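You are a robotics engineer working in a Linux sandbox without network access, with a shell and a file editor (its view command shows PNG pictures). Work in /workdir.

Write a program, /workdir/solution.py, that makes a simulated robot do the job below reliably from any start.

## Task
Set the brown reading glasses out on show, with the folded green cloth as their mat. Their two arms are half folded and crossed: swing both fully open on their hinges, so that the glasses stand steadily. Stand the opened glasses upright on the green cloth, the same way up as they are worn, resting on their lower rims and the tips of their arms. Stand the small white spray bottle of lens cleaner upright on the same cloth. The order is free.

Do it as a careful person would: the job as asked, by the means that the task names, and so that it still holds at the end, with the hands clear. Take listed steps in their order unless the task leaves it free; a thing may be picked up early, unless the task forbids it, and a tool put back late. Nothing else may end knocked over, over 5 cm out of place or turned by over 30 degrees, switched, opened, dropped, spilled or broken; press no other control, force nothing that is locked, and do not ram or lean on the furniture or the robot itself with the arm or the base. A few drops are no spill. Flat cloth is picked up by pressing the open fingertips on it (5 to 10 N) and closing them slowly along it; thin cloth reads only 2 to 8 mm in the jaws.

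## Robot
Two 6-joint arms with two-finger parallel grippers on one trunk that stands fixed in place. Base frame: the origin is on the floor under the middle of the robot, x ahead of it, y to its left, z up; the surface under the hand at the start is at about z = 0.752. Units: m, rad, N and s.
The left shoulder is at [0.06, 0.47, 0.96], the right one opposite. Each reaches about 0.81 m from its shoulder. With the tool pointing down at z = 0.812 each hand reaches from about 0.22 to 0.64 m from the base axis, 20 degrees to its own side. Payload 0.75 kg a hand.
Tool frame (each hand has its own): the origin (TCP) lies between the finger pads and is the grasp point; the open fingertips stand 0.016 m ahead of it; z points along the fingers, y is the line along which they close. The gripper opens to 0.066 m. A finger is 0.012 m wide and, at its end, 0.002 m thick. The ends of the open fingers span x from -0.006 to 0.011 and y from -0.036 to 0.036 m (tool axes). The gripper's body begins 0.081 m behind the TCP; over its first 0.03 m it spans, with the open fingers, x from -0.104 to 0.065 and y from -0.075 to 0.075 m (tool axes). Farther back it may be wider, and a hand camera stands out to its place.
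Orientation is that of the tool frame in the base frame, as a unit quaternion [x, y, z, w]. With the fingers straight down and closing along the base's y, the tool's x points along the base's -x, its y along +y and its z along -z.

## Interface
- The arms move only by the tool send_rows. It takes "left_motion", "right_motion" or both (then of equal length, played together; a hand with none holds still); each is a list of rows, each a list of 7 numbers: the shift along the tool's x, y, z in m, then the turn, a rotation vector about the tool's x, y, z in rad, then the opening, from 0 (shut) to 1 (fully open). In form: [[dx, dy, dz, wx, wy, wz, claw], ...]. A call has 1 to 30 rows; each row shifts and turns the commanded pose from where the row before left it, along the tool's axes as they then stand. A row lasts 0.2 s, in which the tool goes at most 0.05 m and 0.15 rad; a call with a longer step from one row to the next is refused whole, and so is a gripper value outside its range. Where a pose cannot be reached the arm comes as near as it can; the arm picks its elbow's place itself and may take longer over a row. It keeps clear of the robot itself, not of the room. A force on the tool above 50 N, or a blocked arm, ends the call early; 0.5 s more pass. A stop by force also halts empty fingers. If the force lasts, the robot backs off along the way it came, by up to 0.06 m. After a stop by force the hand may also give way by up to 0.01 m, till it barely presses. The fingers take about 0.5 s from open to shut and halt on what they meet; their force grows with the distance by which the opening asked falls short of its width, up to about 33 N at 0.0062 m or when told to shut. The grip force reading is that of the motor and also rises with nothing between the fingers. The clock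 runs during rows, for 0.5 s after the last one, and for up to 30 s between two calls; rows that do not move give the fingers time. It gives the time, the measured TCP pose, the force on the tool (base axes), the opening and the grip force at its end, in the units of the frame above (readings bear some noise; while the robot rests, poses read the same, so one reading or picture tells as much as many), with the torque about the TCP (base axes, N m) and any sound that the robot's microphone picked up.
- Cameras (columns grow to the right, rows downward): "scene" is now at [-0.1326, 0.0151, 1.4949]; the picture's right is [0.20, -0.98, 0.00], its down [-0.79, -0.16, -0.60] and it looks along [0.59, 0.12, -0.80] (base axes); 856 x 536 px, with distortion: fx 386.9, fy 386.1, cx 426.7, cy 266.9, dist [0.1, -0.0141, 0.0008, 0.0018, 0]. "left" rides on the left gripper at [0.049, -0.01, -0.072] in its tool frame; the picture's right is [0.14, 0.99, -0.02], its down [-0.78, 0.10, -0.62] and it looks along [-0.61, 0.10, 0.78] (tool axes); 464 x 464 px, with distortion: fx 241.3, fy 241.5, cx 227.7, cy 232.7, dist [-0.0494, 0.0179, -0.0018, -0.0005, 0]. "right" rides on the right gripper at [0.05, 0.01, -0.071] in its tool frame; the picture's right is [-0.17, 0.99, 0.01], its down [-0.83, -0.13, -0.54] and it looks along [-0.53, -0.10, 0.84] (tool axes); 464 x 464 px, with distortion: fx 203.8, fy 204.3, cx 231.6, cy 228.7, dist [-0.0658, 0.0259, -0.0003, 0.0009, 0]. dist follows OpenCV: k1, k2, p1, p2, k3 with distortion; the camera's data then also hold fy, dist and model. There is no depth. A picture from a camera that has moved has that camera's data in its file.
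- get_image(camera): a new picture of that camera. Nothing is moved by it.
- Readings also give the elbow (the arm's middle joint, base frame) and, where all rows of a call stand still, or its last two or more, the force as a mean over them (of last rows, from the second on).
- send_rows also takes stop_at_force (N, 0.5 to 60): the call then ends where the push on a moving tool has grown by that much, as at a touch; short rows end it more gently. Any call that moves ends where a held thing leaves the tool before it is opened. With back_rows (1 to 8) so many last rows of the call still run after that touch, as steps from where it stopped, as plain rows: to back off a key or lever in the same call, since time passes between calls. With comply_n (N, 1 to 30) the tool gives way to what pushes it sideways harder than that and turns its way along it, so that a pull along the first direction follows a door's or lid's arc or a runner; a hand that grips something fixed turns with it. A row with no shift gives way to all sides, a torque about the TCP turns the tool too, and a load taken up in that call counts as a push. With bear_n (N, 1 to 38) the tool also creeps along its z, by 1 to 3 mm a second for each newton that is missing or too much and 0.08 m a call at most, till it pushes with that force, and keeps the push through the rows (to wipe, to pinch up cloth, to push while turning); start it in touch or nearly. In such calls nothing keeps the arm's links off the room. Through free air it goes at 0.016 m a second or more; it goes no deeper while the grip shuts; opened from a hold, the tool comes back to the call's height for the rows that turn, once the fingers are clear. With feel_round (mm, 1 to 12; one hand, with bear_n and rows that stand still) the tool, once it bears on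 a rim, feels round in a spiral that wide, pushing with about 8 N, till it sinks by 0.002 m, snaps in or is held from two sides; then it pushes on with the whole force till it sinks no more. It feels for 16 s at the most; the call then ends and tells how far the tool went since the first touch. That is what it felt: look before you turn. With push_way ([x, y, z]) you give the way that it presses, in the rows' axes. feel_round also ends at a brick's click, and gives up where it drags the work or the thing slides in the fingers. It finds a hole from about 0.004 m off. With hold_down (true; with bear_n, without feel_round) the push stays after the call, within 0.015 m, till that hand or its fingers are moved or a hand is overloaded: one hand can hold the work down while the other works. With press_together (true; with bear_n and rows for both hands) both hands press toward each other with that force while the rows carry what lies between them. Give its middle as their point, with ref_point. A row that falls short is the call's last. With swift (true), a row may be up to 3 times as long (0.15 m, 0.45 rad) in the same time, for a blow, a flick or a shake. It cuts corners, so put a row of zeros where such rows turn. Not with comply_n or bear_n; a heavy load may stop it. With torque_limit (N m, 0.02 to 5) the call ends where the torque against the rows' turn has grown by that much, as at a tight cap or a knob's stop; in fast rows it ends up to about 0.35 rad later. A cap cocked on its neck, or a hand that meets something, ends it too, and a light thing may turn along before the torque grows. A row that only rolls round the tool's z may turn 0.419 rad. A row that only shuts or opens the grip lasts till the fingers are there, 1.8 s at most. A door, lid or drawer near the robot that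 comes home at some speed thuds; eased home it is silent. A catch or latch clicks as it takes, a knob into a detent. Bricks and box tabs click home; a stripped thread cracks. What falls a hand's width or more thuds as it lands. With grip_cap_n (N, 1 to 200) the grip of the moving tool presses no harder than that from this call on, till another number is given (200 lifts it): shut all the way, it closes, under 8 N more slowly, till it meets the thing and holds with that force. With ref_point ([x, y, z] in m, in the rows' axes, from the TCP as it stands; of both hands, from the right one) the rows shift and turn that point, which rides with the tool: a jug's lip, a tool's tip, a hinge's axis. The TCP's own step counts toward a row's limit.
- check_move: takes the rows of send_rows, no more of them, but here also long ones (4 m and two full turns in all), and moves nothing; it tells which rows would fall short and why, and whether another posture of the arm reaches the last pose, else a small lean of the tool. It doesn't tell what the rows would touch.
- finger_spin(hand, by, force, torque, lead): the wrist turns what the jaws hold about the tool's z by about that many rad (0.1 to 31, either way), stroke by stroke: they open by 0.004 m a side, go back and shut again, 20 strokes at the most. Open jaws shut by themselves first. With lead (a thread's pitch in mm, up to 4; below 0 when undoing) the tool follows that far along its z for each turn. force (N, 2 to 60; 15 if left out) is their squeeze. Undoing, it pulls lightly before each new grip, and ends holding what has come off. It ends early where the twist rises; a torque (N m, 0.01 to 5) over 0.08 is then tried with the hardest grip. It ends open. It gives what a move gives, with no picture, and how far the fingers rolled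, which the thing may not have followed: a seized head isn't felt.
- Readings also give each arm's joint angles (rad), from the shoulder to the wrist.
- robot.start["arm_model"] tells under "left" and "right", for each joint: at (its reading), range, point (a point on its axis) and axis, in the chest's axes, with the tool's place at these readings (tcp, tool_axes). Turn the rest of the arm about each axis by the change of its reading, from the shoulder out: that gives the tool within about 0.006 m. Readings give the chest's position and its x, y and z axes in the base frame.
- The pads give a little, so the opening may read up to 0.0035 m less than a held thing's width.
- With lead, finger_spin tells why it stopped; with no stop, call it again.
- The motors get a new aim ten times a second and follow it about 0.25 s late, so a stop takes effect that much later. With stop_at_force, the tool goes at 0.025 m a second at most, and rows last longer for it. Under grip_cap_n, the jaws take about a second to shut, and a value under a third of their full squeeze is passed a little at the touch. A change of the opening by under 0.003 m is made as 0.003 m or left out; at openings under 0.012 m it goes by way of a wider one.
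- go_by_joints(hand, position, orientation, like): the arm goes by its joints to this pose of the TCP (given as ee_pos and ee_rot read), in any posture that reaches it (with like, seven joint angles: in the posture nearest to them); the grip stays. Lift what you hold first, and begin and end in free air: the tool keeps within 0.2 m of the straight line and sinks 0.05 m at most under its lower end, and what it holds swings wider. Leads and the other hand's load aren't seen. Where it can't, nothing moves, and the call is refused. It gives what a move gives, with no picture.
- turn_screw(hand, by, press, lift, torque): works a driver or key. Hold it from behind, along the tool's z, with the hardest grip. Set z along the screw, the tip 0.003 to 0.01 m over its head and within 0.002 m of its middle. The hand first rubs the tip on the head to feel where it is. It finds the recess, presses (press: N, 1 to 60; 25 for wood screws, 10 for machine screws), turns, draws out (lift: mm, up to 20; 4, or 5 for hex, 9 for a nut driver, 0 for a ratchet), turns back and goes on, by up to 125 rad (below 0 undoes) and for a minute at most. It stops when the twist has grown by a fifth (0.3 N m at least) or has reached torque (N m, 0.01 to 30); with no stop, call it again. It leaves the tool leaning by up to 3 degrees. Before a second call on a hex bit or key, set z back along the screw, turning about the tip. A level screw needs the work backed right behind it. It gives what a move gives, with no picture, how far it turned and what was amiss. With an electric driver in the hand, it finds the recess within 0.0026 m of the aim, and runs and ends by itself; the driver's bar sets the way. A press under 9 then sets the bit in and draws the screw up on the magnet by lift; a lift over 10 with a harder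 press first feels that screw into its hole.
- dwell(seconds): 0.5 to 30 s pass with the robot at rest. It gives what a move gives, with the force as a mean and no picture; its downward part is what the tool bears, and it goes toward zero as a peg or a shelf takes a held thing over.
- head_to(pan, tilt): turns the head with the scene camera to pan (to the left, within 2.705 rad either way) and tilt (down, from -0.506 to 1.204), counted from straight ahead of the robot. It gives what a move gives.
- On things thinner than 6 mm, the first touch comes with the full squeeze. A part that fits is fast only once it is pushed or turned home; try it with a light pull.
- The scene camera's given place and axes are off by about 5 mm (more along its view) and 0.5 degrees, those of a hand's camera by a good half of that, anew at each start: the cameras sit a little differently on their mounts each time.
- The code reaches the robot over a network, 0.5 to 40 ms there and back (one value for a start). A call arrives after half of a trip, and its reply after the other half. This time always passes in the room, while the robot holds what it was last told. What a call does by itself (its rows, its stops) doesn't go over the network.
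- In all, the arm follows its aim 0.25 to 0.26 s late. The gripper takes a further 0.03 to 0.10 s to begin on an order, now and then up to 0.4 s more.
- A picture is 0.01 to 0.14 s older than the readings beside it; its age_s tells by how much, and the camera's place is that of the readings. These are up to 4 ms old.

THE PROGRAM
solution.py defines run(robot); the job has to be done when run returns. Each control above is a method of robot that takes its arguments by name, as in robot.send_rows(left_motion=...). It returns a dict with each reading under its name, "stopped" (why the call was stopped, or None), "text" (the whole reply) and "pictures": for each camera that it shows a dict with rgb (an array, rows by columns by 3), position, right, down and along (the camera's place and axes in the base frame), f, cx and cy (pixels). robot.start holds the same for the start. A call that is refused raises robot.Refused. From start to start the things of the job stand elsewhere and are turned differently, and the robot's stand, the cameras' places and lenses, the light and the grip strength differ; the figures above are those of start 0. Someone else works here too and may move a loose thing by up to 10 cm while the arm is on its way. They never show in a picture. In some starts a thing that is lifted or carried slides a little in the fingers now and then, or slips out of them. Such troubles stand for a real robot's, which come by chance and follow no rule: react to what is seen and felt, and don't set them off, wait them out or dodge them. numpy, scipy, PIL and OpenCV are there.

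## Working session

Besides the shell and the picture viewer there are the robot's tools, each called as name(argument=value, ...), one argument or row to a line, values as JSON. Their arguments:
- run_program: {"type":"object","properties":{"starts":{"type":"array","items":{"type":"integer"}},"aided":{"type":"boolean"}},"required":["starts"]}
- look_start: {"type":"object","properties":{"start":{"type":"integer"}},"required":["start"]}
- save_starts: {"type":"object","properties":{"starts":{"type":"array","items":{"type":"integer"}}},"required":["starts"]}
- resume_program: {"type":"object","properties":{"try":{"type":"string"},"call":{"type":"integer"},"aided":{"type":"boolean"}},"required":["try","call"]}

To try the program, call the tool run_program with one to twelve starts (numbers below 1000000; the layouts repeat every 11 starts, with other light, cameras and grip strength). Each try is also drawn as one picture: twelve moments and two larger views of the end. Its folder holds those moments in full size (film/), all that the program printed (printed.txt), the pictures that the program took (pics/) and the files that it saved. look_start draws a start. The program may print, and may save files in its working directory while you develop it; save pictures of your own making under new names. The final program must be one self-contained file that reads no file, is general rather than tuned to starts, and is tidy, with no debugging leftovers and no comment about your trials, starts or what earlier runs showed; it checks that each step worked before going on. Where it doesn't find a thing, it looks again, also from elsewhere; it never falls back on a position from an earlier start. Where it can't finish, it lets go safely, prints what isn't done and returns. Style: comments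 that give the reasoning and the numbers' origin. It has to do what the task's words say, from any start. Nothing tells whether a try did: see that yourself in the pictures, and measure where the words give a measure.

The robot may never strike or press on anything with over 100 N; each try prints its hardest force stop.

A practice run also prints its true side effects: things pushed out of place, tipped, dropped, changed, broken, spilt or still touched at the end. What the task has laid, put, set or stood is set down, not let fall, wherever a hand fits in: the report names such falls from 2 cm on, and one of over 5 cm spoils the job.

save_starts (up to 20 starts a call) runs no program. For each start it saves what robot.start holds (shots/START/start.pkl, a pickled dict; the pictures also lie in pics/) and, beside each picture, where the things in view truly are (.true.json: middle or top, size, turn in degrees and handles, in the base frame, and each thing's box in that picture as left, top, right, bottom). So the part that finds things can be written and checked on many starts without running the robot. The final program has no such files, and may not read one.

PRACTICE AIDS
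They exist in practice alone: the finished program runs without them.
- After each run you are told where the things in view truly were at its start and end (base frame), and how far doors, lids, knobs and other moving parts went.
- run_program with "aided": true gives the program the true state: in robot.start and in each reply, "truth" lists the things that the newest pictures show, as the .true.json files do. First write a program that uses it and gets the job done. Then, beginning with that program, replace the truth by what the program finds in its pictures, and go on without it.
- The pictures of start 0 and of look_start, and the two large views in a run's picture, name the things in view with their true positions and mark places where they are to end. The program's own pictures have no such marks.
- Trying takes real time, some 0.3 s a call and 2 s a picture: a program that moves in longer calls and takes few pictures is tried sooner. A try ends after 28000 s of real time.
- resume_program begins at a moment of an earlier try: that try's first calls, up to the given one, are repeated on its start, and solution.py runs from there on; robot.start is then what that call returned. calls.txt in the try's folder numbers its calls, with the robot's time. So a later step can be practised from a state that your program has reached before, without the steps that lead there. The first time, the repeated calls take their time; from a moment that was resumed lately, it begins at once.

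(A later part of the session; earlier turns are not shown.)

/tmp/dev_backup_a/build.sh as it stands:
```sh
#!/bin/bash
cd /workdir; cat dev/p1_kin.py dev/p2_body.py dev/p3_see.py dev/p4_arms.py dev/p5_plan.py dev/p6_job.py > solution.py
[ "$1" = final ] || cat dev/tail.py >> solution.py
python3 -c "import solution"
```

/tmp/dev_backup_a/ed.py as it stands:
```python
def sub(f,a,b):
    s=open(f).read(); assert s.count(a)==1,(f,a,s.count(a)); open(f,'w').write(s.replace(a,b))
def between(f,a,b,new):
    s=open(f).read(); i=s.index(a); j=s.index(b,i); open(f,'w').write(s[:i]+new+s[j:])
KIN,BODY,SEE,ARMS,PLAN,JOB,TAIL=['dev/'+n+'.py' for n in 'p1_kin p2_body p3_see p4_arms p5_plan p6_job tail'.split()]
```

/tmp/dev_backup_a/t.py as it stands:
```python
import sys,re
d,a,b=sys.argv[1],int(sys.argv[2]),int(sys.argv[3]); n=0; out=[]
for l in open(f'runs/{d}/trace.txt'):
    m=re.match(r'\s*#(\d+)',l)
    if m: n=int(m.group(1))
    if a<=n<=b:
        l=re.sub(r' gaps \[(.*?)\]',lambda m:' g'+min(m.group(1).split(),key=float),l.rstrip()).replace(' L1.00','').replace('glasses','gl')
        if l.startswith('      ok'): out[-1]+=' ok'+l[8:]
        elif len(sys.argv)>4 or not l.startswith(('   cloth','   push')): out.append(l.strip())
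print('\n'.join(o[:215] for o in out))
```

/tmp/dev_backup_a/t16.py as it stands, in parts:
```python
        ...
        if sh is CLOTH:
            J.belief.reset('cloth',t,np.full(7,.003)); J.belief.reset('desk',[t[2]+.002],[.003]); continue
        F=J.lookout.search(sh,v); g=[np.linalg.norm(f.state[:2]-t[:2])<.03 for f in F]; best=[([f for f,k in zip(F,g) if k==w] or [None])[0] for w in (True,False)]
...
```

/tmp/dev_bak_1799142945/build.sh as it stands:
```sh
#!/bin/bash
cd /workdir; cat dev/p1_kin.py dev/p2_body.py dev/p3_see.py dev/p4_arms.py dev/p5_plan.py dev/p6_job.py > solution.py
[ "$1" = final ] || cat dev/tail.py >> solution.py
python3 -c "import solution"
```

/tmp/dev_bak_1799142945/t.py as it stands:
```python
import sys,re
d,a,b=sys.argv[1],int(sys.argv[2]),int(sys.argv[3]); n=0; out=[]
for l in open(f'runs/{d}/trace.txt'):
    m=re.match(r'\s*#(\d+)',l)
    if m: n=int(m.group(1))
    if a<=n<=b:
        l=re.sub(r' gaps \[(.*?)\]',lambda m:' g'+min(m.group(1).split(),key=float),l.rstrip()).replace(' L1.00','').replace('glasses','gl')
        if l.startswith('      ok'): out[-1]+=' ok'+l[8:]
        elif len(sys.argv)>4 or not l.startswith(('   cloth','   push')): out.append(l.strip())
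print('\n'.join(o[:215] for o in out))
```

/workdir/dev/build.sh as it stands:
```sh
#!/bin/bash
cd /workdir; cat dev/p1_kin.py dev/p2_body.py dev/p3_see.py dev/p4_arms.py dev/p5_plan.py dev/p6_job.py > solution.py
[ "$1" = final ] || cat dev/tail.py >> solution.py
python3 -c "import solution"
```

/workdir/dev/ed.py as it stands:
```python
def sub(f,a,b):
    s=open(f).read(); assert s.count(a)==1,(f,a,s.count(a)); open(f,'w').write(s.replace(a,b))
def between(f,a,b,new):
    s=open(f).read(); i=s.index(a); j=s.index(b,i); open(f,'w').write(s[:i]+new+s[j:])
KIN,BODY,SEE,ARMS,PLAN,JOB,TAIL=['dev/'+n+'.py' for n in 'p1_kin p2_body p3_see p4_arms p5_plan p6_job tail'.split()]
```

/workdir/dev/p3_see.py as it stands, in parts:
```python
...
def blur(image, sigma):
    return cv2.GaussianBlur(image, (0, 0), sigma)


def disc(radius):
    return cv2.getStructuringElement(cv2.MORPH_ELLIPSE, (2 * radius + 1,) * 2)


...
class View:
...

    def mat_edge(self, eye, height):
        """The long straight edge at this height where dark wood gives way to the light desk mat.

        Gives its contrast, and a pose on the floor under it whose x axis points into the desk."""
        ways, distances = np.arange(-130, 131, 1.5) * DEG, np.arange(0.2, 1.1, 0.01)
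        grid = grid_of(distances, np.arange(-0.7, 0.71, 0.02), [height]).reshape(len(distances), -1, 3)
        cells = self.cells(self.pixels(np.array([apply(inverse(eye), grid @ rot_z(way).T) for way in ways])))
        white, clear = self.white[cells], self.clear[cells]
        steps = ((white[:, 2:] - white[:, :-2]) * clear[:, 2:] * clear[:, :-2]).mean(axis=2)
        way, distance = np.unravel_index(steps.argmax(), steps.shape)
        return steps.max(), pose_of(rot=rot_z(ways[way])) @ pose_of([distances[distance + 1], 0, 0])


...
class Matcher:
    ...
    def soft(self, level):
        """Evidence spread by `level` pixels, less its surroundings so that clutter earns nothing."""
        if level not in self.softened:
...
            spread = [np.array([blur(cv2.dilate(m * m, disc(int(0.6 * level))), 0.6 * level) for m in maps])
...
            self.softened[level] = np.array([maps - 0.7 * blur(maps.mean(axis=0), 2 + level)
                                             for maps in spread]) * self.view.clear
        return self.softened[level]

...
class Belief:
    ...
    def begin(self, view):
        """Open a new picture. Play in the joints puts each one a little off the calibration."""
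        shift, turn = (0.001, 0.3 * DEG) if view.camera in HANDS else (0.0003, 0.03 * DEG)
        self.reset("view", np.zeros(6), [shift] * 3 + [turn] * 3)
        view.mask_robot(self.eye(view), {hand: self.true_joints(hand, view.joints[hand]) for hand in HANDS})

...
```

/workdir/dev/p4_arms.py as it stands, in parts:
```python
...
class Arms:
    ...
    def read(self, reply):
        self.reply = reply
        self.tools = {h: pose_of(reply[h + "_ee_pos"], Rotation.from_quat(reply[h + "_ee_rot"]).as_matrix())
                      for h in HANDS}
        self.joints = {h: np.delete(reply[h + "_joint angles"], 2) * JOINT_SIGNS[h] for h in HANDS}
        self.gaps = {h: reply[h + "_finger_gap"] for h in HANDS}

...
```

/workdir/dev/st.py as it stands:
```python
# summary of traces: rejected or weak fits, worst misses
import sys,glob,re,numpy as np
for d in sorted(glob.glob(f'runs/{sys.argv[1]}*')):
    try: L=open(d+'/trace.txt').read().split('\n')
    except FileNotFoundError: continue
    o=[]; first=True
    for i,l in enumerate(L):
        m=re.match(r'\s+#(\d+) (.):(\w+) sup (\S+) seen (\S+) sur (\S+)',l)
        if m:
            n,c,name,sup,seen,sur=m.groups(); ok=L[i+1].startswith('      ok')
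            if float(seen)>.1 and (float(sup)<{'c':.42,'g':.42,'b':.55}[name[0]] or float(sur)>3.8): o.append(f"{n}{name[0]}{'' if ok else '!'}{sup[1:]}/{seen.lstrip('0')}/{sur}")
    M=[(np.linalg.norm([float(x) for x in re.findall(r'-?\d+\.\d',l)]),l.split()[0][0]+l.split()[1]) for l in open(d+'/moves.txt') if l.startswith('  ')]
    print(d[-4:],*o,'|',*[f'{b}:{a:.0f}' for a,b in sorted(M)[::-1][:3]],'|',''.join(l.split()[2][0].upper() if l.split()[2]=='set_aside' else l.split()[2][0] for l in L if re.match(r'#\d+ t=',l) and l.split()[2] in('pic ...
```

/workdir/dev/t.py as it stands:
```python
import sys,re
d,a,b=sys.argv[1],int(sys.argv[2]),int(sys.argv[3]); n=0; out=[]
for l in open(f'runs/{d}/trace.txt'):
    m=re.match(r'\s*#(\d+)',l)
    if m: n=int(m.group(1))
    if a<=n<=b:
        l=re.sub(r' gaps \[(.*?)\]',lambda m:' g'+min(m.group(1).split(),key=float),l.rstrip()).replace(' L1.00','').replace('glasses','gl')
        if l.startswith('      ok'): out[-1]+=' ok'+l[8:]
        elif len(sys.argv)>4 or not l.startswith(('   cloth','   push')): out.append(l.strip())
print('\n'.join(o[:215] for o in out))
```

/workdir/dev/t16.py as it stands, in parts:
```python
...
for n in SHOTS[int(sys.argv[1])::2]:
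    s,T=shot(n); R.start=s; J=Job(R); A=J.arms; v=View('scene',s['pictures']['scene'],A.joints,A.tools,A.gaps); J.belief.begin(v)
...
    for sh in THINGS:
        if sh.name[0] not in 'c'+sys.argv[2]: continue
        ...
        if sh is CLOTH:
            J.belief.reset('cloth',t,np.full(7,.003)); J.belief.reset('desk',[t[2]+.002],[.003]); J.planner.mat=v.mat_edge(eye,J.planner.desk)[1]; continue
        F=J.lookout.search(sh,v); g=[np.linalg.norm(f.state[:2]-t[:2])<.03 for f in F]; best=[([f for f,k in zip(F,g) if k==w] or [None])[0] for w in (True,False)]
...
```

```bash
cd /workdir && python3 - <<'E'
exec(open('dev/ed.py').read())
s=open(SEE).read()
if 'faint' not in s:
    sub(SEE,'''            spread = [np.array([blur(cv2.dilate(m * m, disc(int(0.6 * level))), 0.6 * level) for m in maps])
                      for maps in self.maps]
''','''            # From afar a wire is faint; bolder lines must not count for more.
            capped = np.minimum(self.maps, 0.42 if self.shape.WIRE and self.view.camera == "scene" else 1)
            spread = [np.array([blur(cv2.dilate(m * m, disc(int(0.6 * level))), 0.6 * level) for m in maps])
                      for maps in capped]
''')
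s=open('dev/t16.py').read()
if 'mat_edge' not in s:
    s=s.replace("J.belief.begin(v)\n","J.belief.begin(v)\n    if not all(w in T for w in('spray bottle','reading glasses','reading glasses left temple','reading glasses right temple','folded cleaning cloth')): continue\n").replace("[.003]); continue","[.003]); J.planner.mat=v.mat_edge(eye,J.planner.desk)[1]; continue"); open('dev/t16.py','w').write(s)
E
grep -n "faint" -A4 dev/p3_see.py; (timeout 560 python3 dev/t16.py 0 g & timeout 560 python3 dev/t16.py 1 g; wait)
```

```text
440:            # From afar a wire is faint; bolder lines must not count for more.
441-            capped = np.minimum(self.maps, 0.42 if self.shape.WIRE and self.view.camera == "scene" else 1)
442-            spread = [np.array([blur(cv2.dilate(m * m, disc(int(0.6 * level))), 0.6 * level) for m in maps])
443-                      for maps in capped]
444-            self.softened[level] = np.array([maps - 0.7 * blur(maps.mean(axis=0), 2 + level)
100 glasses 0.74 L1.00 [ 0.01 -0.  ] 0.64 L1.00 [ 0.12 -0.  ]
13 glasses 0.96 L1.00 [ 0.02 -0.  ] 0.90 L1.00 [0.05 0.01]
200 glasses 0.90 L1.00 [ 0.   -0.01] 0.87 L1.00 [0.03 0.  ]
glasses 55 [0.57 0.74 0.85 0.99 0.37 0.44 0.51 0.9 ]
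473 glasses 0.57 L1.00 [0.02 0.01] 0.48 L1.00 [0.23 0.6 ]
101 glasses 0.90 L1.00 [ 0.02 -0.  ] 0.79 L1.00 [0.05 0.01]
204 glasses 0.73 L1.00 [-0.01  0.  ] 0.66 L1.00 [0.03 0.09]
226 glasses 0.73 L1.00 [0. 0.] 0.61 L1.00 [0.04 0.09]
229 glasses 0.81 L1.00 [ 0. -0.] 0.72 L1.00 [0.04 0.01]
438 glasses 0.83 L1.00 [-0. -0.] 0.73 L1.00 [0.03 0.01]
glasses 58 [0.57 0.76 0.84 0.97 0.4  0.44 0.51 0.8 ]
```

```bash
cd /workdir && dev/build.sh && wc -l solution.py
```

```text
2150 solution.py
```

run_program(
  starts=[342,343,344,345,346,347,348,349,350,351],
  aided=true,
)

```text
start 342: the program ran to its end; ended at 277 s after 142 calls; force stops 0; side effects: none; picture: runs/049_start342/film.png
truly, at the start (base frame, m): reading glasses left temple middle [0.475, -0.121, 0.814], turned to 34.5 degrees (shut 84.0, open 0.0); reading glasses right temple middle [0.481, -0.153, 0.814], turned to 40.5 degrees (shut 88.0, open 0.0); reading glasses middle [0.553, -0.14, 0.816], turned 90.0 degrees; folded cleaning cloth middle [0.39, 0.196, 0.801]; spray bottle middle [0.594, 0.129, 0.836], turned -115.0 degrees; spray cap middle [0.594, 0.129, 0.895], turned -115.0 degrees; spray pump middle [0.594, 0.129, 0.844], turned -115.0 degrees; cleaner lid middle [0.609, -0.429, 0.889], turned to -0.0 degrees (shut 0.0, open 98.0); lens brush middle [0.659, -0.195, 0.799], turned -18.0 degrees; cleaner start button middle [0.546, -0.494, 0.879], slid to -0.0 (shut 0.0, open 0.002); ultrasonic cleaner middle [0.598, -0.43, 0.835], turned -89.0 degrees; grey sunglasses middle [0.724, 0.232, 0.809], turned -98.0 degrees; blue glasses case middle [0.717, 0.234, 0.803], turned -97.0 degrees
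truly, at the end (base frame, m): reading glasses left temple middle [0.422, 0.125, 0.831], turned to 0.0 degrees (shut 84.0, open 0.0); reading glasses right temple middle [0.405, 0.264, 0.83], turned to -0.0 degrees (shut 88.0, open 0.0); reading glasses middle [0.32, 0.183, 0.829], turned -83.0 degrees; folded cleaning cloth middle [0.39, 0.196, 0.8]; spray bottle middle [0.392, 0.187, 0.847], turned 102.0 degrees; cleaner start button middle [0.546, -0.494, 0.879], slid to -0.0 (shut 0.0, open 0.002); cleaner lid middle [0.609, -0.429, 0.889], turned to -0.0 degrees (shut 0.0, open 98.0); spray button middle [0.39, 0.187, 0.909], slid to -0.0 (shut 0.0, open 0.004); spray cap middle [0.39, 0.187, 0.906], turned 102.0 degrees; ultrasonic cleaner middle [0.598, -0.43, 0.835], turned -89.0 degrees; spray pump middle [0.391, 0.187, 0.855], turned 102.0 degrees
truly, parts that move: reading glasses left temple turns from 84 (shut) to 0 (open) degrees: 34.5 at the start, -0 to 34.5 on the way, 0 at the end; reading glasses right temple turns from 88 (shut) to 0 (open) degrees: 40.5 at the start, -0 to 40.6 on the way, -0 at the end; cleaner lid turns from 0 (shut) to 98 (open) degrees: -0 at the start, -0 to -0 on the way, -0 at the end; cleaner start button slides from 0 (shut) to 2 (open) mm: -0 at the start, -0 to -0 on the way, -0 at the end; blue glasses case lid turns from 0 (shut) to 100 (open) degrees: 100 at the start, 100 to 100 on the way, 100 at the end; grey sunglasses right temple turns from 88 (shut) to 0 (open) degrees: 88.4 at the start, 88.4 to 88.4 on the way, 88.4 at the end; grey sunglasses left temple turns from 84 (shut) to 0 (open) degrees: 83.5 at the start, 83.5 to 83.5 on the way, 83.5 at the end; computer power button slides from 0 (shut) to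 2 (open) mm: -0 at the start, -0 to -0 on the way, -0 at the end
Done.
TRUE feet [6 7 4 6] z 17 tilt [-1 1] fold [0.0 -0.0] bottle tilt 2 in 76
cpu 33 desk 0.7883 [-1.0 0.3 0.2 1.5 -0.2 -0.1] [1.0 0.4 0.2 -3.6 1.1 3.3]

start 343: the program ran to its end; ended at 253 s after 121 calls; force stops 0; side effects: none; picture: runs/049_start343/film.png
truly, at the start (base frame, m): reading glasses left temple middle [0.473, -0.134, 0.704], turned to 34.5 degrees (shut 84.0, open 0.0); reading glasses right temple middle [0.503, -0.13, 0.705], turned to 40.4 degrees (shut 88.0, open 0.0); reading glasses middle [0.494, -0.065, 0.705], turned 178.0 degrees; folded cleaning cloth middle [0.292, 0.019, 0.691]; spray bottle middle [0.53, 0.073, 0.722], turned -113.0 degrees; spray cap middle [0.53, 0.073, 0.774], turned -113.0 degrees; spray pump middle [0.53, 0.073, 0.729], turned -113.0 degrees; lens brush middle [0.491, -0.211, 0.689], turned 16.0 degrees; grey sunglasses middle [0.64, 0.146, 0.699], turned -102.0 degrees; cleaner lid middle [0.498, -0.426, 0.768], turned to -0.0 degrees (shut 0.0, open 98.0); blue glasses case middle [0.633, 0.148, 0.693], turned -101.0 degrees; blue glasses case lid middle [0.681, 0.138, 0.728], turned to 100.0 degrees (shut 0.0, open 100.0); cleaner start button middle [0.438, -0.478, 0.76], slid to -0.0 (shut 0.0, open 0.001); ultrasonic cleaner middle [0.488, -0.425, 0.722], turned -93.0 degrees; game controller middle [0.64, -0.204, 0.706], turned -134.0 degrees; thumb stick middle [0.678, -0.22, 0.732], turned to 0.0 degrees (shut 0.0, open 20.0)
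truly, at the end (base frame, m): reading glasses left temple middle [0.367, 0.007, 0.715], turned to -0.0 degrees (shut 84.0, open 0.0); reading glasses right temple middle [0.253, 0.061, 0.715], turned to -0.0 degrees (shut 88.0, open 0.0); reading glasses middle [0.273, -0.043, 0.716], turned -26.0 degrees; folded cleaning cloth middle [0.292, 0.018, 0.69]; spray bottle middle [0.295, 0.019, 0.732], turned 149.0 degrees; cleaner start button middle [0.438, -0.478, 0.76], slid to -0.0 (shut 0.0, open 0.001); cleaner lid middle [0.498, -0.426, 0.768], turned to -0.0 degrees (shut 0.0, open 98.0); keyboard middle [0.66, -0.498, 0.949], turned -91.0 degrees; refill cap middle [0.437, -0.639, 0.779], turned -49.0 degrees; ultrasonic cleaner middle [0.488, -0.425, 0.722], turned -93.0 degrees
truly, parts that move: reading glasses left temple turns from 84 (shut) to 0 (open) degrees: 34.5 at the start, -0 to 34.5 on the way, -0 at the end; reading glasses right temple turns from 88 (shut) to 0 (open) degrees: 40.4 at the start, -0 to 40.6 on the way, -0 at the end; cleaner lid turns from 0 (shut) to 98 (open) degrees: -0 at the start, -0 to -0 on the way, -0 at the end; blue glasses case lid turns from 0 (shut) to 100 (open) degrees: 100 at the start, 100 to 100 on the way, 100 at the end; cleaner start button slides from 0 (shut) to 1 (open) mm: -0 at the start, -0 to -0 on the way, -0 at the end; thumb stick turns from 0 (shut) to 20 (open) degrees: 0 at the start, 0 to 0 on the way, 0 at the end; monitor power button slides from 0 (shut) to 1 (open) mm: -0 at the start, -0 to -0 on the way, -0 at the end; grey sunglasses right temple turns from 88 (shut) to 0 (open) degrees: 88.4 at the start, 88.4 to 88.4 on the way, 88.4 at the end
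Done.
TRUE feet [3 5 2 0] z 14 tilt [0 -0] fold [-0.0 -0.0] bottle tilt 2 in 62
cpu 31 desk 0.6874 [-0.5 -0.1 -0.3 2.1 0.1 5.1] [0.0 0.2 -0.8 -0.4 1.2 -0.6]

start 344: the program ran to its end; ended at 292 s after 146 calls; force stops 0; side effects: none; picture: runs/049_start344/film.png
truly, at the start (base frame, m): reading glasses left temple middle [0.5, -0.178, 0.766], turned to 34.2 degrees (shut 84.0, open 0.0); reading glasses right temple middle [0.5, -0.209, 0.767], turned to 40.0 degrees (shut 88.0, open 0.0); reading glasses middle [0.569, -0.207, 0.767], turned 81.0 degrees; folded cleaning cloth middle [0.296, 0.078, 0.753]; spray bottle middle [0.518, -0.028, 0.786], turned -103.0 degrees; spray cap middle [0.518, -0.028, 0.843], turned -103.0 degrees; spray pump middle [0.518, -0.028, 0.794], turned -103.0 degrees; grey sunglasses middle [0.651, 0.061, 0.761], turned -97.0 degrees; blue glasses case middle [0.644, 0.063, 0.755], turned -95.0 degrees; blue glasses case lid middle [0.697, 0.058, 0.792], turned to 100.0 degrees (shut 0.0, open 100.0); lens brush middle [0.567, -0.378, 0.752], turned -56.0 degrees
truly, at the end (base frame, m): reading glasses left temple middle [0.355, 0.071, 0.782], turned to 0.0 degrees (shut 84.0, open 0.0); reading glasses right temple middle [0.238, 0.129, 0.78], turned to 0.0 degrees (shut 88.0, open 0.0); reading glasses middle [0.258, 0.021, 0.78], turned -26.0 degrees; folded cleaning cloth middle [0.297, 0.08, 0.752]; spray bottle middle [0.296, 0.083, 0.797], turned -29.0 degrees; cleaner lid middle [0.557, -0.569, 0.837], turned to -0.0 degrees (shut 0.0, open 98.0); cleaner start button middle [0.499, -0.631, 0.827], slid to -0.0 (shut 0.0, open 0.002); ultrasonic cleaner middle [0.546, -0.569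, 0.786], turned -87.0 degrees; lens brush middle [0.567, -0.378, 0.752], turned -56.0 degrees
truly, parts that move: reading glasses left temple turns from 84 (shut) to 0 (open) degrees: 34.2 at the start, -0 to 34.2 on the way, 0 at the end; reading glasses right temple turns from 88 (shut) to 0 (open) degrees: 40 at the start, -0 to 40.2 on the way, 0 at the end; blue glasses case lid turns from 0 (shut) to 100 (open) degrees: 100 at the start, 100 to 100 on the way, 100 at the end; cleaner lid turns from 0 (shut) to 98 (open) degrees: -0 at the start, -0 to -0 on the way, -0 at the end; cleaner start button slides from 0 (shut) to 2 (open) mm: -0 at the start, -0 to -0 on the way, -0 at the end; brown glasses case lid turns from 0 (shut) to 94 (open) degrees: 94 at the start, 94 to 94 on the way, 94 at the end; thumb stick turns from 0 (shut) to 20 (open) degrees: 0 at the start, 0 to 0 on the way, 0 at the end; speaker power button slides from 0 (shut) to 1 (open) mm: -0 at the start, -0 to -0 on the way, -0 at the end
Done.
TRUE feet [5 4 8 8] z 17 tilt [-1 1] fold [0.0 0.0] bottle tilt 1 in 67
cpu 39 desk 0.745 [-0.9 0.9 -0.8 4.4 2.3 0.6] [-1.0 0.0 -0.1 4.2 -0.0 0.0]

start 345: the program ran to its end; ended at 248 s after 128 calls; force stops 0; side effects: none; picture: runs/049_start345/film.png
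truly, at the start (base frame, m): reading glasses left temple middle [0.485, -0.034, 0.714], turned to 41.5 degrees (shut 84.0, open 0.0); reading glasses right temple middle [0.509, -0.034, 0.714], turned to 35.9 degrees (shut 88.0, open 0.0); reading glasses middle [0.482, 0.024, 0.714], turned -168.0 degrees; folded cleaning cloth middle [0.281, 0.071, 0.703]; spray bottle middle [0.526, 0.144, 0.734], turned -114.0 degrees; spray cap middle [0.526, 0.144, 0.787], turned -114.0 degrees; spray pump middle [0.526, 0.144, 0.741], turned -114.0 degrees; grey sunglasses middle [0.653, 0.225, 0.711], turned -100.0 degrees; blue glasses case middle [0.647, 0.227, 0.705], turned -99.0 degrees; blue glasses case lid middle [0.695, 0.219, 0.74], turned to 100.0 degrees (shut 0.0, open 100.0); lens brush middle [0.557, -0.144, 0.701], turned 31.0 degrees; cleaner lid middle [0.526, -0.358, 0.781], turned to -0.0 degrees (shut 0.0, open 98.0); black sunglasses middle [0.746, 0.379, 0.715], turned -86.0 degrees; black glasses case middle [0.739, 0.381, 0.71], turned -84.0 degrees; cleaner start button middle [0.468, -0.413, 0.773], slid to -0.0 (shut 0.0, open 0.001); ultrasonic cleaner middle [0.516, -0.358, 0.734], turned -91.0 degrees
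truly, at the end (base frame, m): reading glasses left temple middle [0.313, 0.123, 0.727], turned to -0.0 degrees (shut 84.0, open 0.0); reading glasses right temple middle [0.237, 0.04, 0.727], turned to -0.0 degrees (shut 88.0, open 0.0); reading glasses middle [0.331, 0.03, 0.726], turned 47.0 degrees; folded cleaning cloth middle [0.282, 0.071, 0.702]; spray bottle middle [0.282, 0.068, 0.744], turned -164.0 degrees; cleaner start button middle [0.468, -0.413, 0.773], slid to -0.0 (shut 0.0, open 0.001); cleaner lid middle [0.526, -0.358, 0.781], turned to -0.0 degrees (shut 0.0, open 98.0); refill cap middle [0.446, -0.604, 0.788], turned -80.0 degrees; keyboard middle [0.708, -0.458, 0.964], turned -91.0 degrees; ultrasonic cleaner middle [0.516, -0.358, 0.734], turned -91.0 degrees
truly, parts that move: reading glasses left temple turns from 84 (shut) to 0 (open) degrees: 41.5 at the start, -0 to 41.8 on the way, -0 at the end; reading glasses right temple turns from 88 (shut) to 0 (open) degrees: 35.9 at the start, -0 to 35.9 on the way, -0 at the end; blue glasses case lid turns from 0 (shut) to 100 (open) degrees: 100 at the start, 100 to 100 on the way, 100 at the end; cleaner lid turns from 0 (shut) to 98 (open) degrees: -0 at the start, -0 to -0 on the way, -0 at the end; cleaner start button slides from 0 (shut) to 1 (open) mm: -0 at the start, -0 to -0 on the way, -0 at the end; thumb stick turns from 0 (shut) to 20 (open) degrees: 0 at the start, 0 to 0 on the way, 0 at the end; speaker power button slides from 0 (shut) to 1 (open) mm: -0 at the start, -0 to -0 on the way, -0 at the end; lower controller button slides from 0 (shut) to 1 (open) mm: -0 at the start, -0 to -0 on the way, -0 at the end
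Done.
TRUE feet [4 4 16 10] z 15 tilt [0 1] fold [-0.0 -0.0] bottle tilt 1 in 59
cpu 32 desk 0.6956 [2.7 -0.3 -0.0 -6.7 1.9 -0.1] [1.0 0.6 -0.6 -3.4 0.9 -0.9]

start 346: the program ran to its end; ended at 240 s after 112 calls; force stops 0; side effects: none; picture: runs/049_start346/film.png
truly, at the start (base frame, m): reading glasses left temple middle [0.5, 0.02, 0.777], turned to 35.4 degrees (shut 84.0, open 0.0); reading glasses right temple middle [0.507, -0.007, 0.777], turned to 41.2 degrees (shut 88.0, open 0.0); reading glasses middle [0.572, 0.007, 0.778], turned 93.0 degrees; folded cleaning cloth middle [0.348, 0.244, 0.764]; spray bottle middle [0.594, 0.134, 0.797], turned -110.0 degrees; spray cap middle [0.594, 0.134, 0.854], turned -110.0 degrees; spray pump middle [0.594, 0.134, 0.805], turned -110.0 degrees; grey sunglasses middle [0.722, 0.235, 0.772], turned -103.0 degrees; lens brush middle [0.604, -0.222, 0.762], turned -12.0 degrees; cleaner lid middle [0.555, -0.38, 0.847], turned to -0.0 degrees (shut 0.0, open 98.0); blue glasses case middle [0.716, 0.237, 0.766], turned -102.0 degrees; cleaner start button middle [0.489, -0.435, 0.838], slid to -0.0 (shut 0.0, open 0.002); ultrasonic cleaner middle [0.544, -0.379, 0.797], turned -94.0 degrees; blue glasses case lid middle [0.767, 0.226, 0.803], turned to 100.0 degrees (shut 0.0, open 100.0)
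truly, at the end (base frame, m): reading glasses left temple middle [0.417, 0.247, 0.792], turned to 0.3 degrees (shut 84.0, open 0.0); reading glasses right temple middle [0.291, 0.274, 0.792], turned to 0.0 degrees (shut 88.0, open 0.0); reading glasses middle [0.335, 0.175, 0.791], turned -12.0 degrees; folded cleaning cloth middle [0.348, 0.244, 0.763]; spray bottle middle [0.35, 0.25, 0.808], turned -105.0 degrees; cleaner start button middle [0.489, -0.435, 0.838], slid to -0.0 (shut 0.0, open 0.002); cleaner lid middle [0.555, -0.38, 0.847], turned to -0.0 degrees (shut 0.0, open 98.0); spray button middle [0.347, 0.252, 0.867], slid to -0.0 (shut 0.0, open 0.004); spray cap middle [0.347, 0.252, 0.864], turned -105.0 degrees; refill cap middle [0.507, -0.589, 0.85], turned -58.0 degrees; spray pump middle [0.35, 0.25, 0.816], turned -105.0 degrees; ultrasonic cleaner middle [0.544, -0.379, 0.797], turned -94.0 degrees; refill bottle middle [0.507, -0.589, 0.805], turned -58.0 degrees; keyboard middle [0.728, -0.462, 1.044], turned -92.0 degrees
truly, parts that move: reading glasses left temple turns from 84 (shut) to 0 (open) degrees: 35.4 at the start, 0.3 to 35.5 on the way, 0.3 at the end; reading glasses right temple turns from 88 (shut) to 0 (open) degrees: 41.2 at the start, -0 to 42.8 on the way, 0 at the end; cleaner lid turns from 0 (shut) to 98 (open) degrees: -0 at the start, -0 to -0 on the way, -0 at the end; cleaner start button slides from 0 (shut) to 2 (open) mm: -0 at the start, -0 to -0 on the way, -0 at the end; blue glasses case lid turns from 0 (shut) to 100 (open) degrees: 100 at the start, 100 to 100 on the way, 100 at the end; thumb stick turns from 0 (shut) to 20 (open) degrees: 0 at the start, 0 to 0 on the way, 0 at the end; spray button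 slides from 0 (shut) to 4 (open) mm: -0 at the start, -0 to -0 on the way, -0 at the end; grey sunglasses right temple turns from 88 (shut) to 0 (open) degrees: 88.5 at the start, 88.5 to 88.5 on the way, 88.5 at the end
Done.
TRUE feet [3 5 11 8] z 17 tilt [0 1] fold [0.3 0.0] bottle tilt 3 in 66
cpu 33 desk 0.7537 [0.4 0.5 -0.4 0.3 1.3 -2.8] [-1.1 0.3 0.1 3.8 -1.0 3.7]

start 347: the program ran to its end; ended at 265 s after 134 calls; force stops 0; side effects: none; picture: runs/049_start347/film.png
truly, at the start (base frame, m): reading glasses left temple middle [0.591, 0.39, 0.82], turned to 36.3 degrees (shut 84.0, open 0.0); reading glasses right temple middle [0.618, 0.384, 0.82], turned to 42.0 degrees (shut 88.0, open 0.0); reading glasses middle [0.635, 0.452, 0.821], turned 157.0 degrees; folded cleaning cloth middle [0.394, 0.513, 0.807]; spray bottle middle [0.634, 0.621, 0.842], turned -101.0 degrees; cleaner start button middle [0.569, -0.021, 0.886], slid to -0.0 (shut 0.0, open 0.002); spray cap middle [0.634, 0.621, 0.903], turned -101.0 degrees; cleaner lid middle [0.633, 0.046, 0.896], turned to -0.0 degrees (shut 0.0, open 98.0); ultrasonic cleaner middle [0.621, 0.045, 0.842], turned -88.0 degrees; spray pump middle [0.634, 0.621, 0.851], turned -101.0 degrees; refill cap middle [0.573, -0.198, 0.904], turned -104.0 degrees; refill bottle middle [0.573, -0.198, 0.854], turned -104.0 degrees; lens brush middle [0.655, 0.324, 0.805], turned -44.0 degrees
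truly, at the end (base frame, m): reading glasses left temple middle [0.338, 0.573, 0.835], turned to -0.0 degrees (shut 84.0, open 0.0); reading glasses right temple middle [0.399, 0.452, 0.836], turned to 0.0 degrees (shut 88.0, open 0.0); reading glasses middle [0.451, 0.554, 0.836], turned 117.0 degrees; folded cleaning cloth middle [0.394, 0.513, 0.806]; spray bottle middle [0.394, 0.508, 0.853], turned -20.0 degrees; spray button middle [0.393, 0.505, 0.917], slid to -0.0 (shut 0.0, open 0.004); spray cap middle [0.393, 0.505, 0.914], turned -20.0 degrees; spray pump middle [0.393, 0.508, 0.862], turned -20.0 degrees; refill cap middle [0.573, -0.198, 0.904], turned -104.0 degrees; funnel middle [0.587, -0.385, 0.825], turned -88.0 degrees; measuring jug middle [0.625, -0.566, 0.874], turned -88.0 degrees; refill cap middle [0.688, -0.371, 0.903], turned -78.0 degrees; refill bottle middle [0.573, -0.198, 0.854], turned -104.0 degrees; empty refill bottle middle [0.688, -0.371, 0.852], turned -78.0 degrees
truly, parts that move: reading glasses left temple turns from 84 (shut) to 0 (open) degrees: 36.3 at the start, -0 to 36.3 on the way, -0 at the end; reading glasses right temple turns from 88 (shut) to 0 (open) degrees: 42 at the start, -0 to 42.1 on the way, 0 at the end; cleaner start button slides from 0 (shut) to 2 (open) mm: -0 at the start, -0 to -0 on the way, -0 at the end; cleaner lid turns from 0 (shut) to 98 (open) degrees: -0 at the start, -0 to -0 on the way, -0 at the end; lower controller button slides from 0 (shut) to 2 (open) mm: -0 at the start, -0 to -0 on the way, -0 at the end; thumb stick turns from 0 (shut) to 20 (open) degrees: 0 at the start, 0 to 0 on the way, 0 at the end; upper controller button slides from 0 (shut) to 2 (open) mm: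 -0 at the start, -0 to -0 on the way, -0 at the end; blue glasses case lid turns from 0 (shut) to 100 (open) degrees: 100 at the start, 100 to 100 on the way, 100 at the end
Done.
TRUE feet [8 11 9 9] z 18 tilt [0 0] fold [-0.0 0.0] bottle tilt 3 in 66
cpu 40 desk 0.7994 [-1.2 -0.1 -0.1 4.3 -0.4 -1.9] [-0.2 -0.4 0.2 1.8 -2.5 -0.6]

start 348: the program ran to its end; ended at 220 s after 113 calls; force stops 0; side effects: none; picture: runs/049_start348/film.png
truly, at the start (base frame, m): reading glasses left temple middle [0.621, -0.326, 0.801], turned to 41.6 degrees (shut 84.0, open 0.0); reading glasses right temple middle [0.594, -0.323, 0.801], turned to 35.9 degrees (shut 88.0, open 0.0); reading glasses middle [0.615, -0.392, 0.802], turned 3.0 degrees; folded cleaning cloth middle [0.391, -0.151, 0.789]; spray bottle middle [0.617, -0.218, 0.824], turned -119.0 degrees; spray cap middle [0.617, -0.218, 0.883], turned -119.0 degrees; spray pump middle [0.617, -0.218, 0.832], turned -119.0 degrees; cleaner lid middle [0.574, -0.771, 0.876], turned to -0.0 degrees (shut 0.0, open 98.0); lens brush middle [0.67, -0.597, 0.787], turned 15.0 degrees; ultrasonic cleaner middle [0.563, -0.771, 0.823], turned -92.0 degrees; cleaner start button middle [0.508, -0.832, 0.866], slid to -0.0 (shut 0.0, open 0.002)
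truly, at the end (base frame, m): reading glasses left temple middle [0.337, -0.106, 0.817], turned to -0.0 degrees (shut 84.0, open 0.0); reading glasses right temple middle [0.403, -0.215, 0.817], turned to -0.0 degrees (shut 88.0, open 0.0); reading glasses middle [0.444, -0.116, 0.816], turned 121.0 degrees; folded cleaning cloth middle [0.391, -0.151, 0.788]; spray bottle middle [0.39, -0.149, 0.835], turned 165.0 degrees; spray button middle [0.391, -0.149, 0.897], slid to -0.0 (shut 0.0, open 0.004); spray cap middle [0.391, -0.149, 0.894], turned 165.0 degrees; spray pump middle [0.39, -0.149, 0.843], turned 165.0 degrees
truly, parts that move: reading glasses left temple turns from 84 (shut) to 0 (open) degrees: 41.6 at the start, -0 to 42.8 on the way, -0 at the end; reading glasses right temple turns from 88 (shut) to 0 (open) degrees: 35.9 at the start, -0 to 35.9 on the way, -0 at the end; cleaner lid turns from 0 (shut) to 98 (open) degrees: -0 at the start, -0 to -0 on the way, -0 at the end; cleaner start button slides from 0 (shut) to 2 (open) mm: -0 at the start, -0 to -0 on the way, -0 at the end; blue glasses case lid turns from 0 (shut) to 100 (open) degrees: 100 at the start, 100 to 100 on the way, 100 at the end; thumb stick turns from 0 (shut) to 20 (open) degrees: 0 at the start, 0 to 0 on the way, 0 at the end; speaker power button slides from 0 (shut) to 1 (open) mm: -0 at the start, -0 to -0 on the way, -0 at the end; spray button slides from 0 (shut) to 4 (open) mm: -0 at the start, -0 to -0 on the way, -0 at the end
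Done.
TRUE feet [13 14 9 10] z 18 tilt [0 1] fold [-0.0 -0.0] bottle tilt 1 in 71
cpu 34 desk 0.7826 [-0.5 0.1 -0.2 3.3 -0.1 -2.6] [0.2 -0.5 0.7 2.6 -4.3 0.2]

start 349: the simulator could not run this start; take another

start 350: the program ran to its end; ended at 266 s after 129 calls; force stops 0; side effects: none; picture: runs/049_start350/film.png
truly, at the start (base frame, m): reading glasses left temple middle [0.471, -0.065, 0.762], turned to 33.9 degrees (shut 84.0, open 0.0); reading glasses right temple middle [0.5, -0.053, 0.762], turned to 40.5 degrees (shut 88.0, open 0.0); reading glasses middle [0.475, 0.01, 0.762], turned -169.0 degrees; folded cleaning cloth middle [0.285, 0.186, 0.748]; spray bottle middle [0.487, 0.153, 0.782], turned -88.0 degrees; spray cap middle [0.487, 0.153, 0.838], turned -88.0 degrees; spray pump middle [0.487, 0.153, 0.79], turned -88.0 degrees; lens brush middle [0.593, -0.203, 0.747], turned -72.0 degrees; cleaner lid middle [0.543, -0.379, 0.832], turned to -0.0 degrees (shut 0.0, open 98.0); ultrasonic cleaner middle [0.532, -0.38, 0.781], turned -86.0 degrees; cleaner start button middle [0.486, -0.444, 0.823], slid to -0.0 (shut 0.0, open 0.002); grey sunglasses middle [0.617, 0.253, 0.757], turned -95.0 degrees; blue glasses case middle [0.61, 0.254, 0.75], turned -94.0 degrees; blue glasses case lid middle [0.663, 0.251, 0.788], turned to 100.0 degrees (shut 0.0, open 100.0)
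truly, at the end (base frame, m): reading glasses left temple middle [0.336, 0.132, 0.778], turned to 0.0 degrees (shut 84.0, open 0.0); reading glasses right temple middle [0.268, 0.241, 0.775], turned to 0.0 degrees (shut 88.0, open 0.0); reading glasses middle [0.228, 0.14, 0.776], turned -58.0 degrees; folded cleaning cloth middle [0.285, 0.186, 0.748]; spray bottle middle [0.286, 0.187, 0.793], turned -118.0 degrees; cleaner start button middle [0.486, -0.444, 0.823], slid to -0.0 (shut 0.0, open 0.002); cleaner lid middle [0.543, -0.379, 0.832], turned to -0.0 degrees (shut 0.0, open 98.0); refill cap middle [0.481, -0.63, 0.837], turned -74.0 degrees; ultrasonic cleaner middle [0.532, -0.38, 0.781], turned -86.0 degrees; keyboard middle [0.727, -0.435, 1.027], turned -84.0 degrees; spray button middle [0.285, 0.186, 0.852], slid to -0.0 (shut 0.0, open 0.004); spray cap middle [0.285, 0.186, 0.849], turned -118.0 degrees; silver sunglasses middle [0.557, 0.597, 0.757], turned -72.0 degrees; brown glasses case lid middle [0.596, 0.608, 0.79], turned to 94.0 degrees (shut 0.0, open 94.0); spray pump middle [0.286, 0.187, 0.8], turned -118.0 degrees; refill bottle middle [0.481, -0.63, 0.791], turned -74.0 degrees
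truly, parts that move: reading glasses left temple turns from 84 (shut) to 0 (open) degrees: 33.9 at the start, -0 to 33.9 on the way, 0 at the end; reading glasses right temple turns from 88 (shut) to 0 (open) degrees: 40.5 at the start, -0 to 40.9 on the way, 0 at the end; cleaner lid turns from 0 (shut) to 98 (open) degrees: -0 at the start, -0 to -0 on the way, -0 at the end; cleaner start button slides from 0 (shut) to 2 (open) mm: -0 at the start, -0 to -0 on the way, -0 at the end; blue glasses case lid turns from 0 (shut) to 100 (open) degrees: 100 at the start, 100 to 100 on the way, 100 at the end; brown glasses case lid turns from 0 (shut) to 94 (open) degrees: 94 at the start, 94 to 94 on the way, 94 at the end; thumb stick turns from 0 (shut) to 20 (open) degrees: 0 at the start, 0 to 0 on the way, 0 at the end; grey sunglasses right temple turns from 88 (shut) to 0 (open) degrees: 88.5 at the start, 88.5 to 88.5 on the way, 88.5 at the end
@27 Setback: the left hand fell short of its aim
Done.
TRUE feet [5 -1 6 8] z 17 tilt [-1 1] fold [0.0 0.0] bottle tilt 1 in 65
cpu 43 desk 0.7415 [0.3 0.0 -0.1 -0.7 -0.2 0.6] [0.7 0.4 -0.7 -1.5 -0.2 -1.3]

start 351: the simulator could not run this start; take another
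```

```bash
cd /workdir && python3 dev/t.py 049_start350 17 40 | cut -c1-260; ls runs/049_start350; python3 dev/st.py 049 | cut -c1-220 | head -50
```

```text
#17 l:bottle sup 0.75 seen 1.00 sur 1.0 [0.69 0.76 0.68] g66.0 ok [483 153 744 -168 0 0 100] err [-3.7 0.2 4.0 0.0 0.2 0.0 0.2]
#17 t=40 pick_up gl 1
grasp left z [-0.72 0.00 -0.69] x [-0.69 0.00 0.72]
#19 l:gl sup 0.63 seen 1.00 sur 2.1 [0.65 0.43 0.69] g66.0 ok [481 -35 745 -169 -0 -0 131 34 41] err [-3.2 -1.0 4.6 0.1 -0.3 -0.4 -1.4 -0.1 0.1] fold [33.9 40.5]
#21 l:gl sup 0.61 seen 0.88 sur 2.2 [0.55 0.51 0.76] g66.0 ok [481 -35 743 -169 -0 0 131 34 41] err [-3.2 -1.3 2.8 -0.1 -0.2 -0.2 -1.1 0.1 0.0] fold [33.9 40.5]
Setback: the left hand fell short of its aim
#27 t=63 free_hands
#29 t=67 pick_up gl 1
grasp left z [-0.72 0.00 -0.69] x [-0.69 0.00 0.72]
#31 l:gl sup 0.62 seen 1.00 sur 3.7 [0.63 0.42 0.72] g66.0 ok [481 -35 743 -169 -0 0 132 34 40] err [2.2 1.1 2.2 1.5 -0.2 -0.1 -1.2 -0.0 -0.0] fold [33.9 40.5]
#33 l:gl sup 0.57 seen 0.85 sur 3.2 [0.47 0.51 0.75] g66.0 ok [481 -35 744 -169 -0 0 132 34 41] err [2.1 1.5 3.0 1.3 -0.2 -0.2 -1.2 0.0 0.0] fold [33.9 40.5]
#39 l:gl sup 0.51 seen 0.76 sur 2.2 [0.36 0.52 0.79] g26.0
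calls.txt
film
film.png
lead.pkl
log.pkl
moves.txt
pics
printed.txt
solution.py
trace.txt
t342 29g!.40/.53/1.5 84g!.40/.64/1.6 88g!.38/.32/1.2 137c.37/.72/1.3 | t91:8 t104:5 t16:5 | poosSpsps
t343 8c!.38/1.00/2.3 8c!.36/1.00/2.1 116c.40/.76/1.5 | t36:12 t38:10 t12:9 | poosps
t344 | t66:9 t63:9 t34:7 | poosSpsps
t345 126c.38/.97/1.9 | t75:9 t6:9 t108:8 | pooosps
t346 | t20:8 t109:7 t47:5 | poosps
t347 | t66:7 t77:6 t115:6 | pooosps
t348 | t46:9 t16:7 t6:6 | poosps
t350 | t20:8 t77:8 t32:8 | ppoosps
```

```bash
cd /workdir && cat dev/p4_arms.py
```

```text
# ---------------------------------------------------------------- moving

class Setback(Exception):
    """A step did not work out; the job looks at how things stand and goes on from there."""


# Friction leaves each joint short of its command by about this much (from the readings).
DEAD_BAND = np.array([0.0025, 0.018, 0.008, 0.003, 0.0035, 0.003])
MOST_LEAD = DEAD_BAND + 0.012  # allows for more friction, yet presses only lightly on whatever blocks a hand


def against_sag(q):
    """The command for an arm to rest at q: gravity pulls shoulder and elbow past theirs (fitted to the readings)."""
    lever = UPPER_ARM * np.sin(q[1] + ELBOW_CRANK) + FOREARM * np.sin(q[1] + q[2])
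    return q - [0, 0.055 * lever - 0.008, 0.0055, 0, 0, 0]


class Arms:
    """Moves the hands to true poses, making up for the believed offsets and for friction."""

    def __init__(self, robot):
        self.robot = robot
        self.read(robot.start)
        self.belief = Belief(self.joints)
        self.aim, self.command = {}, {}  # the joint angles that each arm strives for, and those it is told
        for hand in HANDS:
            self.start_afresh(hand)
        self.opening = {hand: FULL_GAP for hand in HANDS}
        # How each hand's camera sits, and what it sees past its open fingers.
        self.cameras = {hand: View(hand, robot.start["pictures"][hand], self.joints, self.tools, self.opening)
                        for hand in HANDS}
        self.sights = {hand: self.cameras[hand].clear_sight() for hand in HANDS}

    def read(self, reply):
        self.reply = reply
        self.tools = {h: pose_of(reply[h + "_ee_pos"], Rotation.from_quat(reply[h + "_ee_rot"]).as_matrix())
                      for h in HANDS}
        self.joints = {h: np.delete(reply[h + "_joint angles"], 2) * JOINT_SIGNS[h] for h in HANDS}
        self.gaps = {h: reply[h + "_finger_gap"] for h in HANDS}

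    def reading(self, hand):
        """The joint angles that go with the tool's pose as it is read."""
        return joints_for(hand, self.tools[hand])

    def start_afresh(self, hand):
        self.aim[hand] = self.reading(hand)
        self.command[hand] = against_sag(self.aim[hand])

    def true_joints(self, hand):
        return self.belief.true_joints(hand, self.joints[hand])

    def true_tool(self, hand):
        return self.belief.correction(hand, self.joints[hand]) @ self.tools[hand]

    def room(self, hand, poses):
        """The joints' room at true poses; below 0 they can't be taken."""
        return joint_room(hand, joints_for(hand, poses) - self.belief[hand][:6])

    def picture(self, camera):
        picture = self.robot.get_image(camera=camera)["pictures"][camera]
        view = View(camera, picture, self.joints, self.tools, self.gaps)
        self.belief.begin(view)
        return view

    def turn_head(self, target):
        sight = unit(target - self.robot.start["pictures"]["scene"]["position"])
        self.read(self.robot.head_to(pan=float(np.clip(heading(sight), -2.6, 2.6)),
                                     tilt=float(min(np.arcsin(-sight[2]), 1.2))))

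    def send(self, hand, rows, **options):
        """Play rows that lead to the hand's aim, and check that it got there."""
        goal, slack = tool_at(hand, self.aim[hand]), 0.045  # well over what lead, sag and pressing account for
        for first in range(0, len(rows), 30):
            self.call(hand, rows[first:first + 30], **options)
            if self.met_limit():  # the remaining rows are void
                slack = 0.02
                break
        miss = inverse(self.tools[hand]) @ goal
        if np.linalg.norm(miss[:3, 3]) > slack or np.linalg.norm(vector_of(miss[:3, :3])) > 0.2:
            self.give_up(hand)

    def call(self, hand, rows, **options):
        try:
            self.read(self.robot.send_rows(**{hand + "_motion": rows}, **options))
        except self.robot.Refused as refusal:
            self.start_afresh(hand)
            raise Setback(f"a move was refused: {refusal}") from refusal
        if self.reply["stopped"] or self.met_limit():
            self.start_afresh(hand)
        if self.reply["stopped"]:
            raise Setback(f"the {hand} hand was stopped: {self.reply['stopped']}")

    def give_up(self, hand):
        """Stop pressing against whatever keeps a hand from its aim."""
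        self.call(hand, self.rows_to(hand, self.reading(hand))[:30])
        raise Setback(f"the {hand} hand fell short of its aim")

    def met_limit(self):
        return "out of reach" in self.reply["text"]

    def rows_to(self, hand, aim):
        """Rows that take a hand's aim on to these joint angles."""
        command = self.command[hand] + against_sag(aim) - against_sag(self.aim[hand])
        start = tool_at(hand, self.command[hand])
        poses = line(start, tool_at(hand, command), 0.048, 0.145)  # just within a row's limits
        steps = [inverse(a) @ b for a, b in zip([start] + poses, poses)]
        self.aim[hand], self.command[hand] = aim, command
        return [[*step[:3, 3].tolist(), *vector_of(step[:3, :3]).tolist(), self.opening[hand] / FULL_GAP] for step in steps]

    def play(self, hand, path, opening=None):
        """Go through these true joint angles, each joint's command leading it by its dead band."""
        if opening is not None:
            self.opening[hand] = opening
        start = resting = self.reading(hand)
        lead, rows = np.clip(self.aim[hand] - start, -MOST_LEAD, MOST_LEAD), []
        for true in path:
            q = 2 * true - self.belief.true_joints(hand, true)
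            way = np.sign(q - resting) * (abs(q - resting) > 0.002)
            # A joint that goes on a little the same way keeps the lead that it has shown to need.
            needed = np.where(abs(q - start) < 0.03, np.maximum(way * lead, DEAD_BAND), DEAD_BAND)
            lead, resting = np.where(way, way * needed, lead), np.where(way, q, resting)
            rows += self.rows_to(hand, resting + lead)
        self.send(hand, rows)
        lag = resting - self.reading(hand)
        if abs(resting - start)[:3].max() > 0.15 and abs(lag)[:3].max() < 0.04 and not self.met_limit():
            self.aim[hand] -= lag  # after a long move, a small lag is a change of sag and not a strain in the joints

    def ease(self, hand):
        """Take back the lead, under which a hand would creep on by some millimetres."""
        lead = np.clip(self.aim[hand] - self.reading(hand), -DEAD_BAND, DEAD_BAND)
        self.send(hand, self.rows_to(hand, self.aim[hand] - lead))

    def follow(self, hand, poses, opening=None):
        self.play(hand, joints_for(hand, poses), opening)

    def straight(self, hand, pose, step=0.015, opening=None, within=None):
        """Go straight to a pose; with `within`, correct until the fingers are that near to it."""
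        def miss():
            return np.linalg.norm((self.true_tool(hand) - pose)[:3, 3])

        self.follow(hand, line(self.true_tool(hand), pose, step), opening)
        for _ in range(3):
            if within and miss() > within:
                self.follow(hand, [pose, pose])
        if within and miss() > within + 0.01:
            self.give_up(hand)

    def grip(self, hand, openings, **options):
        """Take the fingers through these openings, one to a row."""
        self.opening[hand] = float(openings[-1])
        self.send(hand, [[0.0] * 6 + [float(gap) / FULL_GAP] for gap in openings], **options)
```

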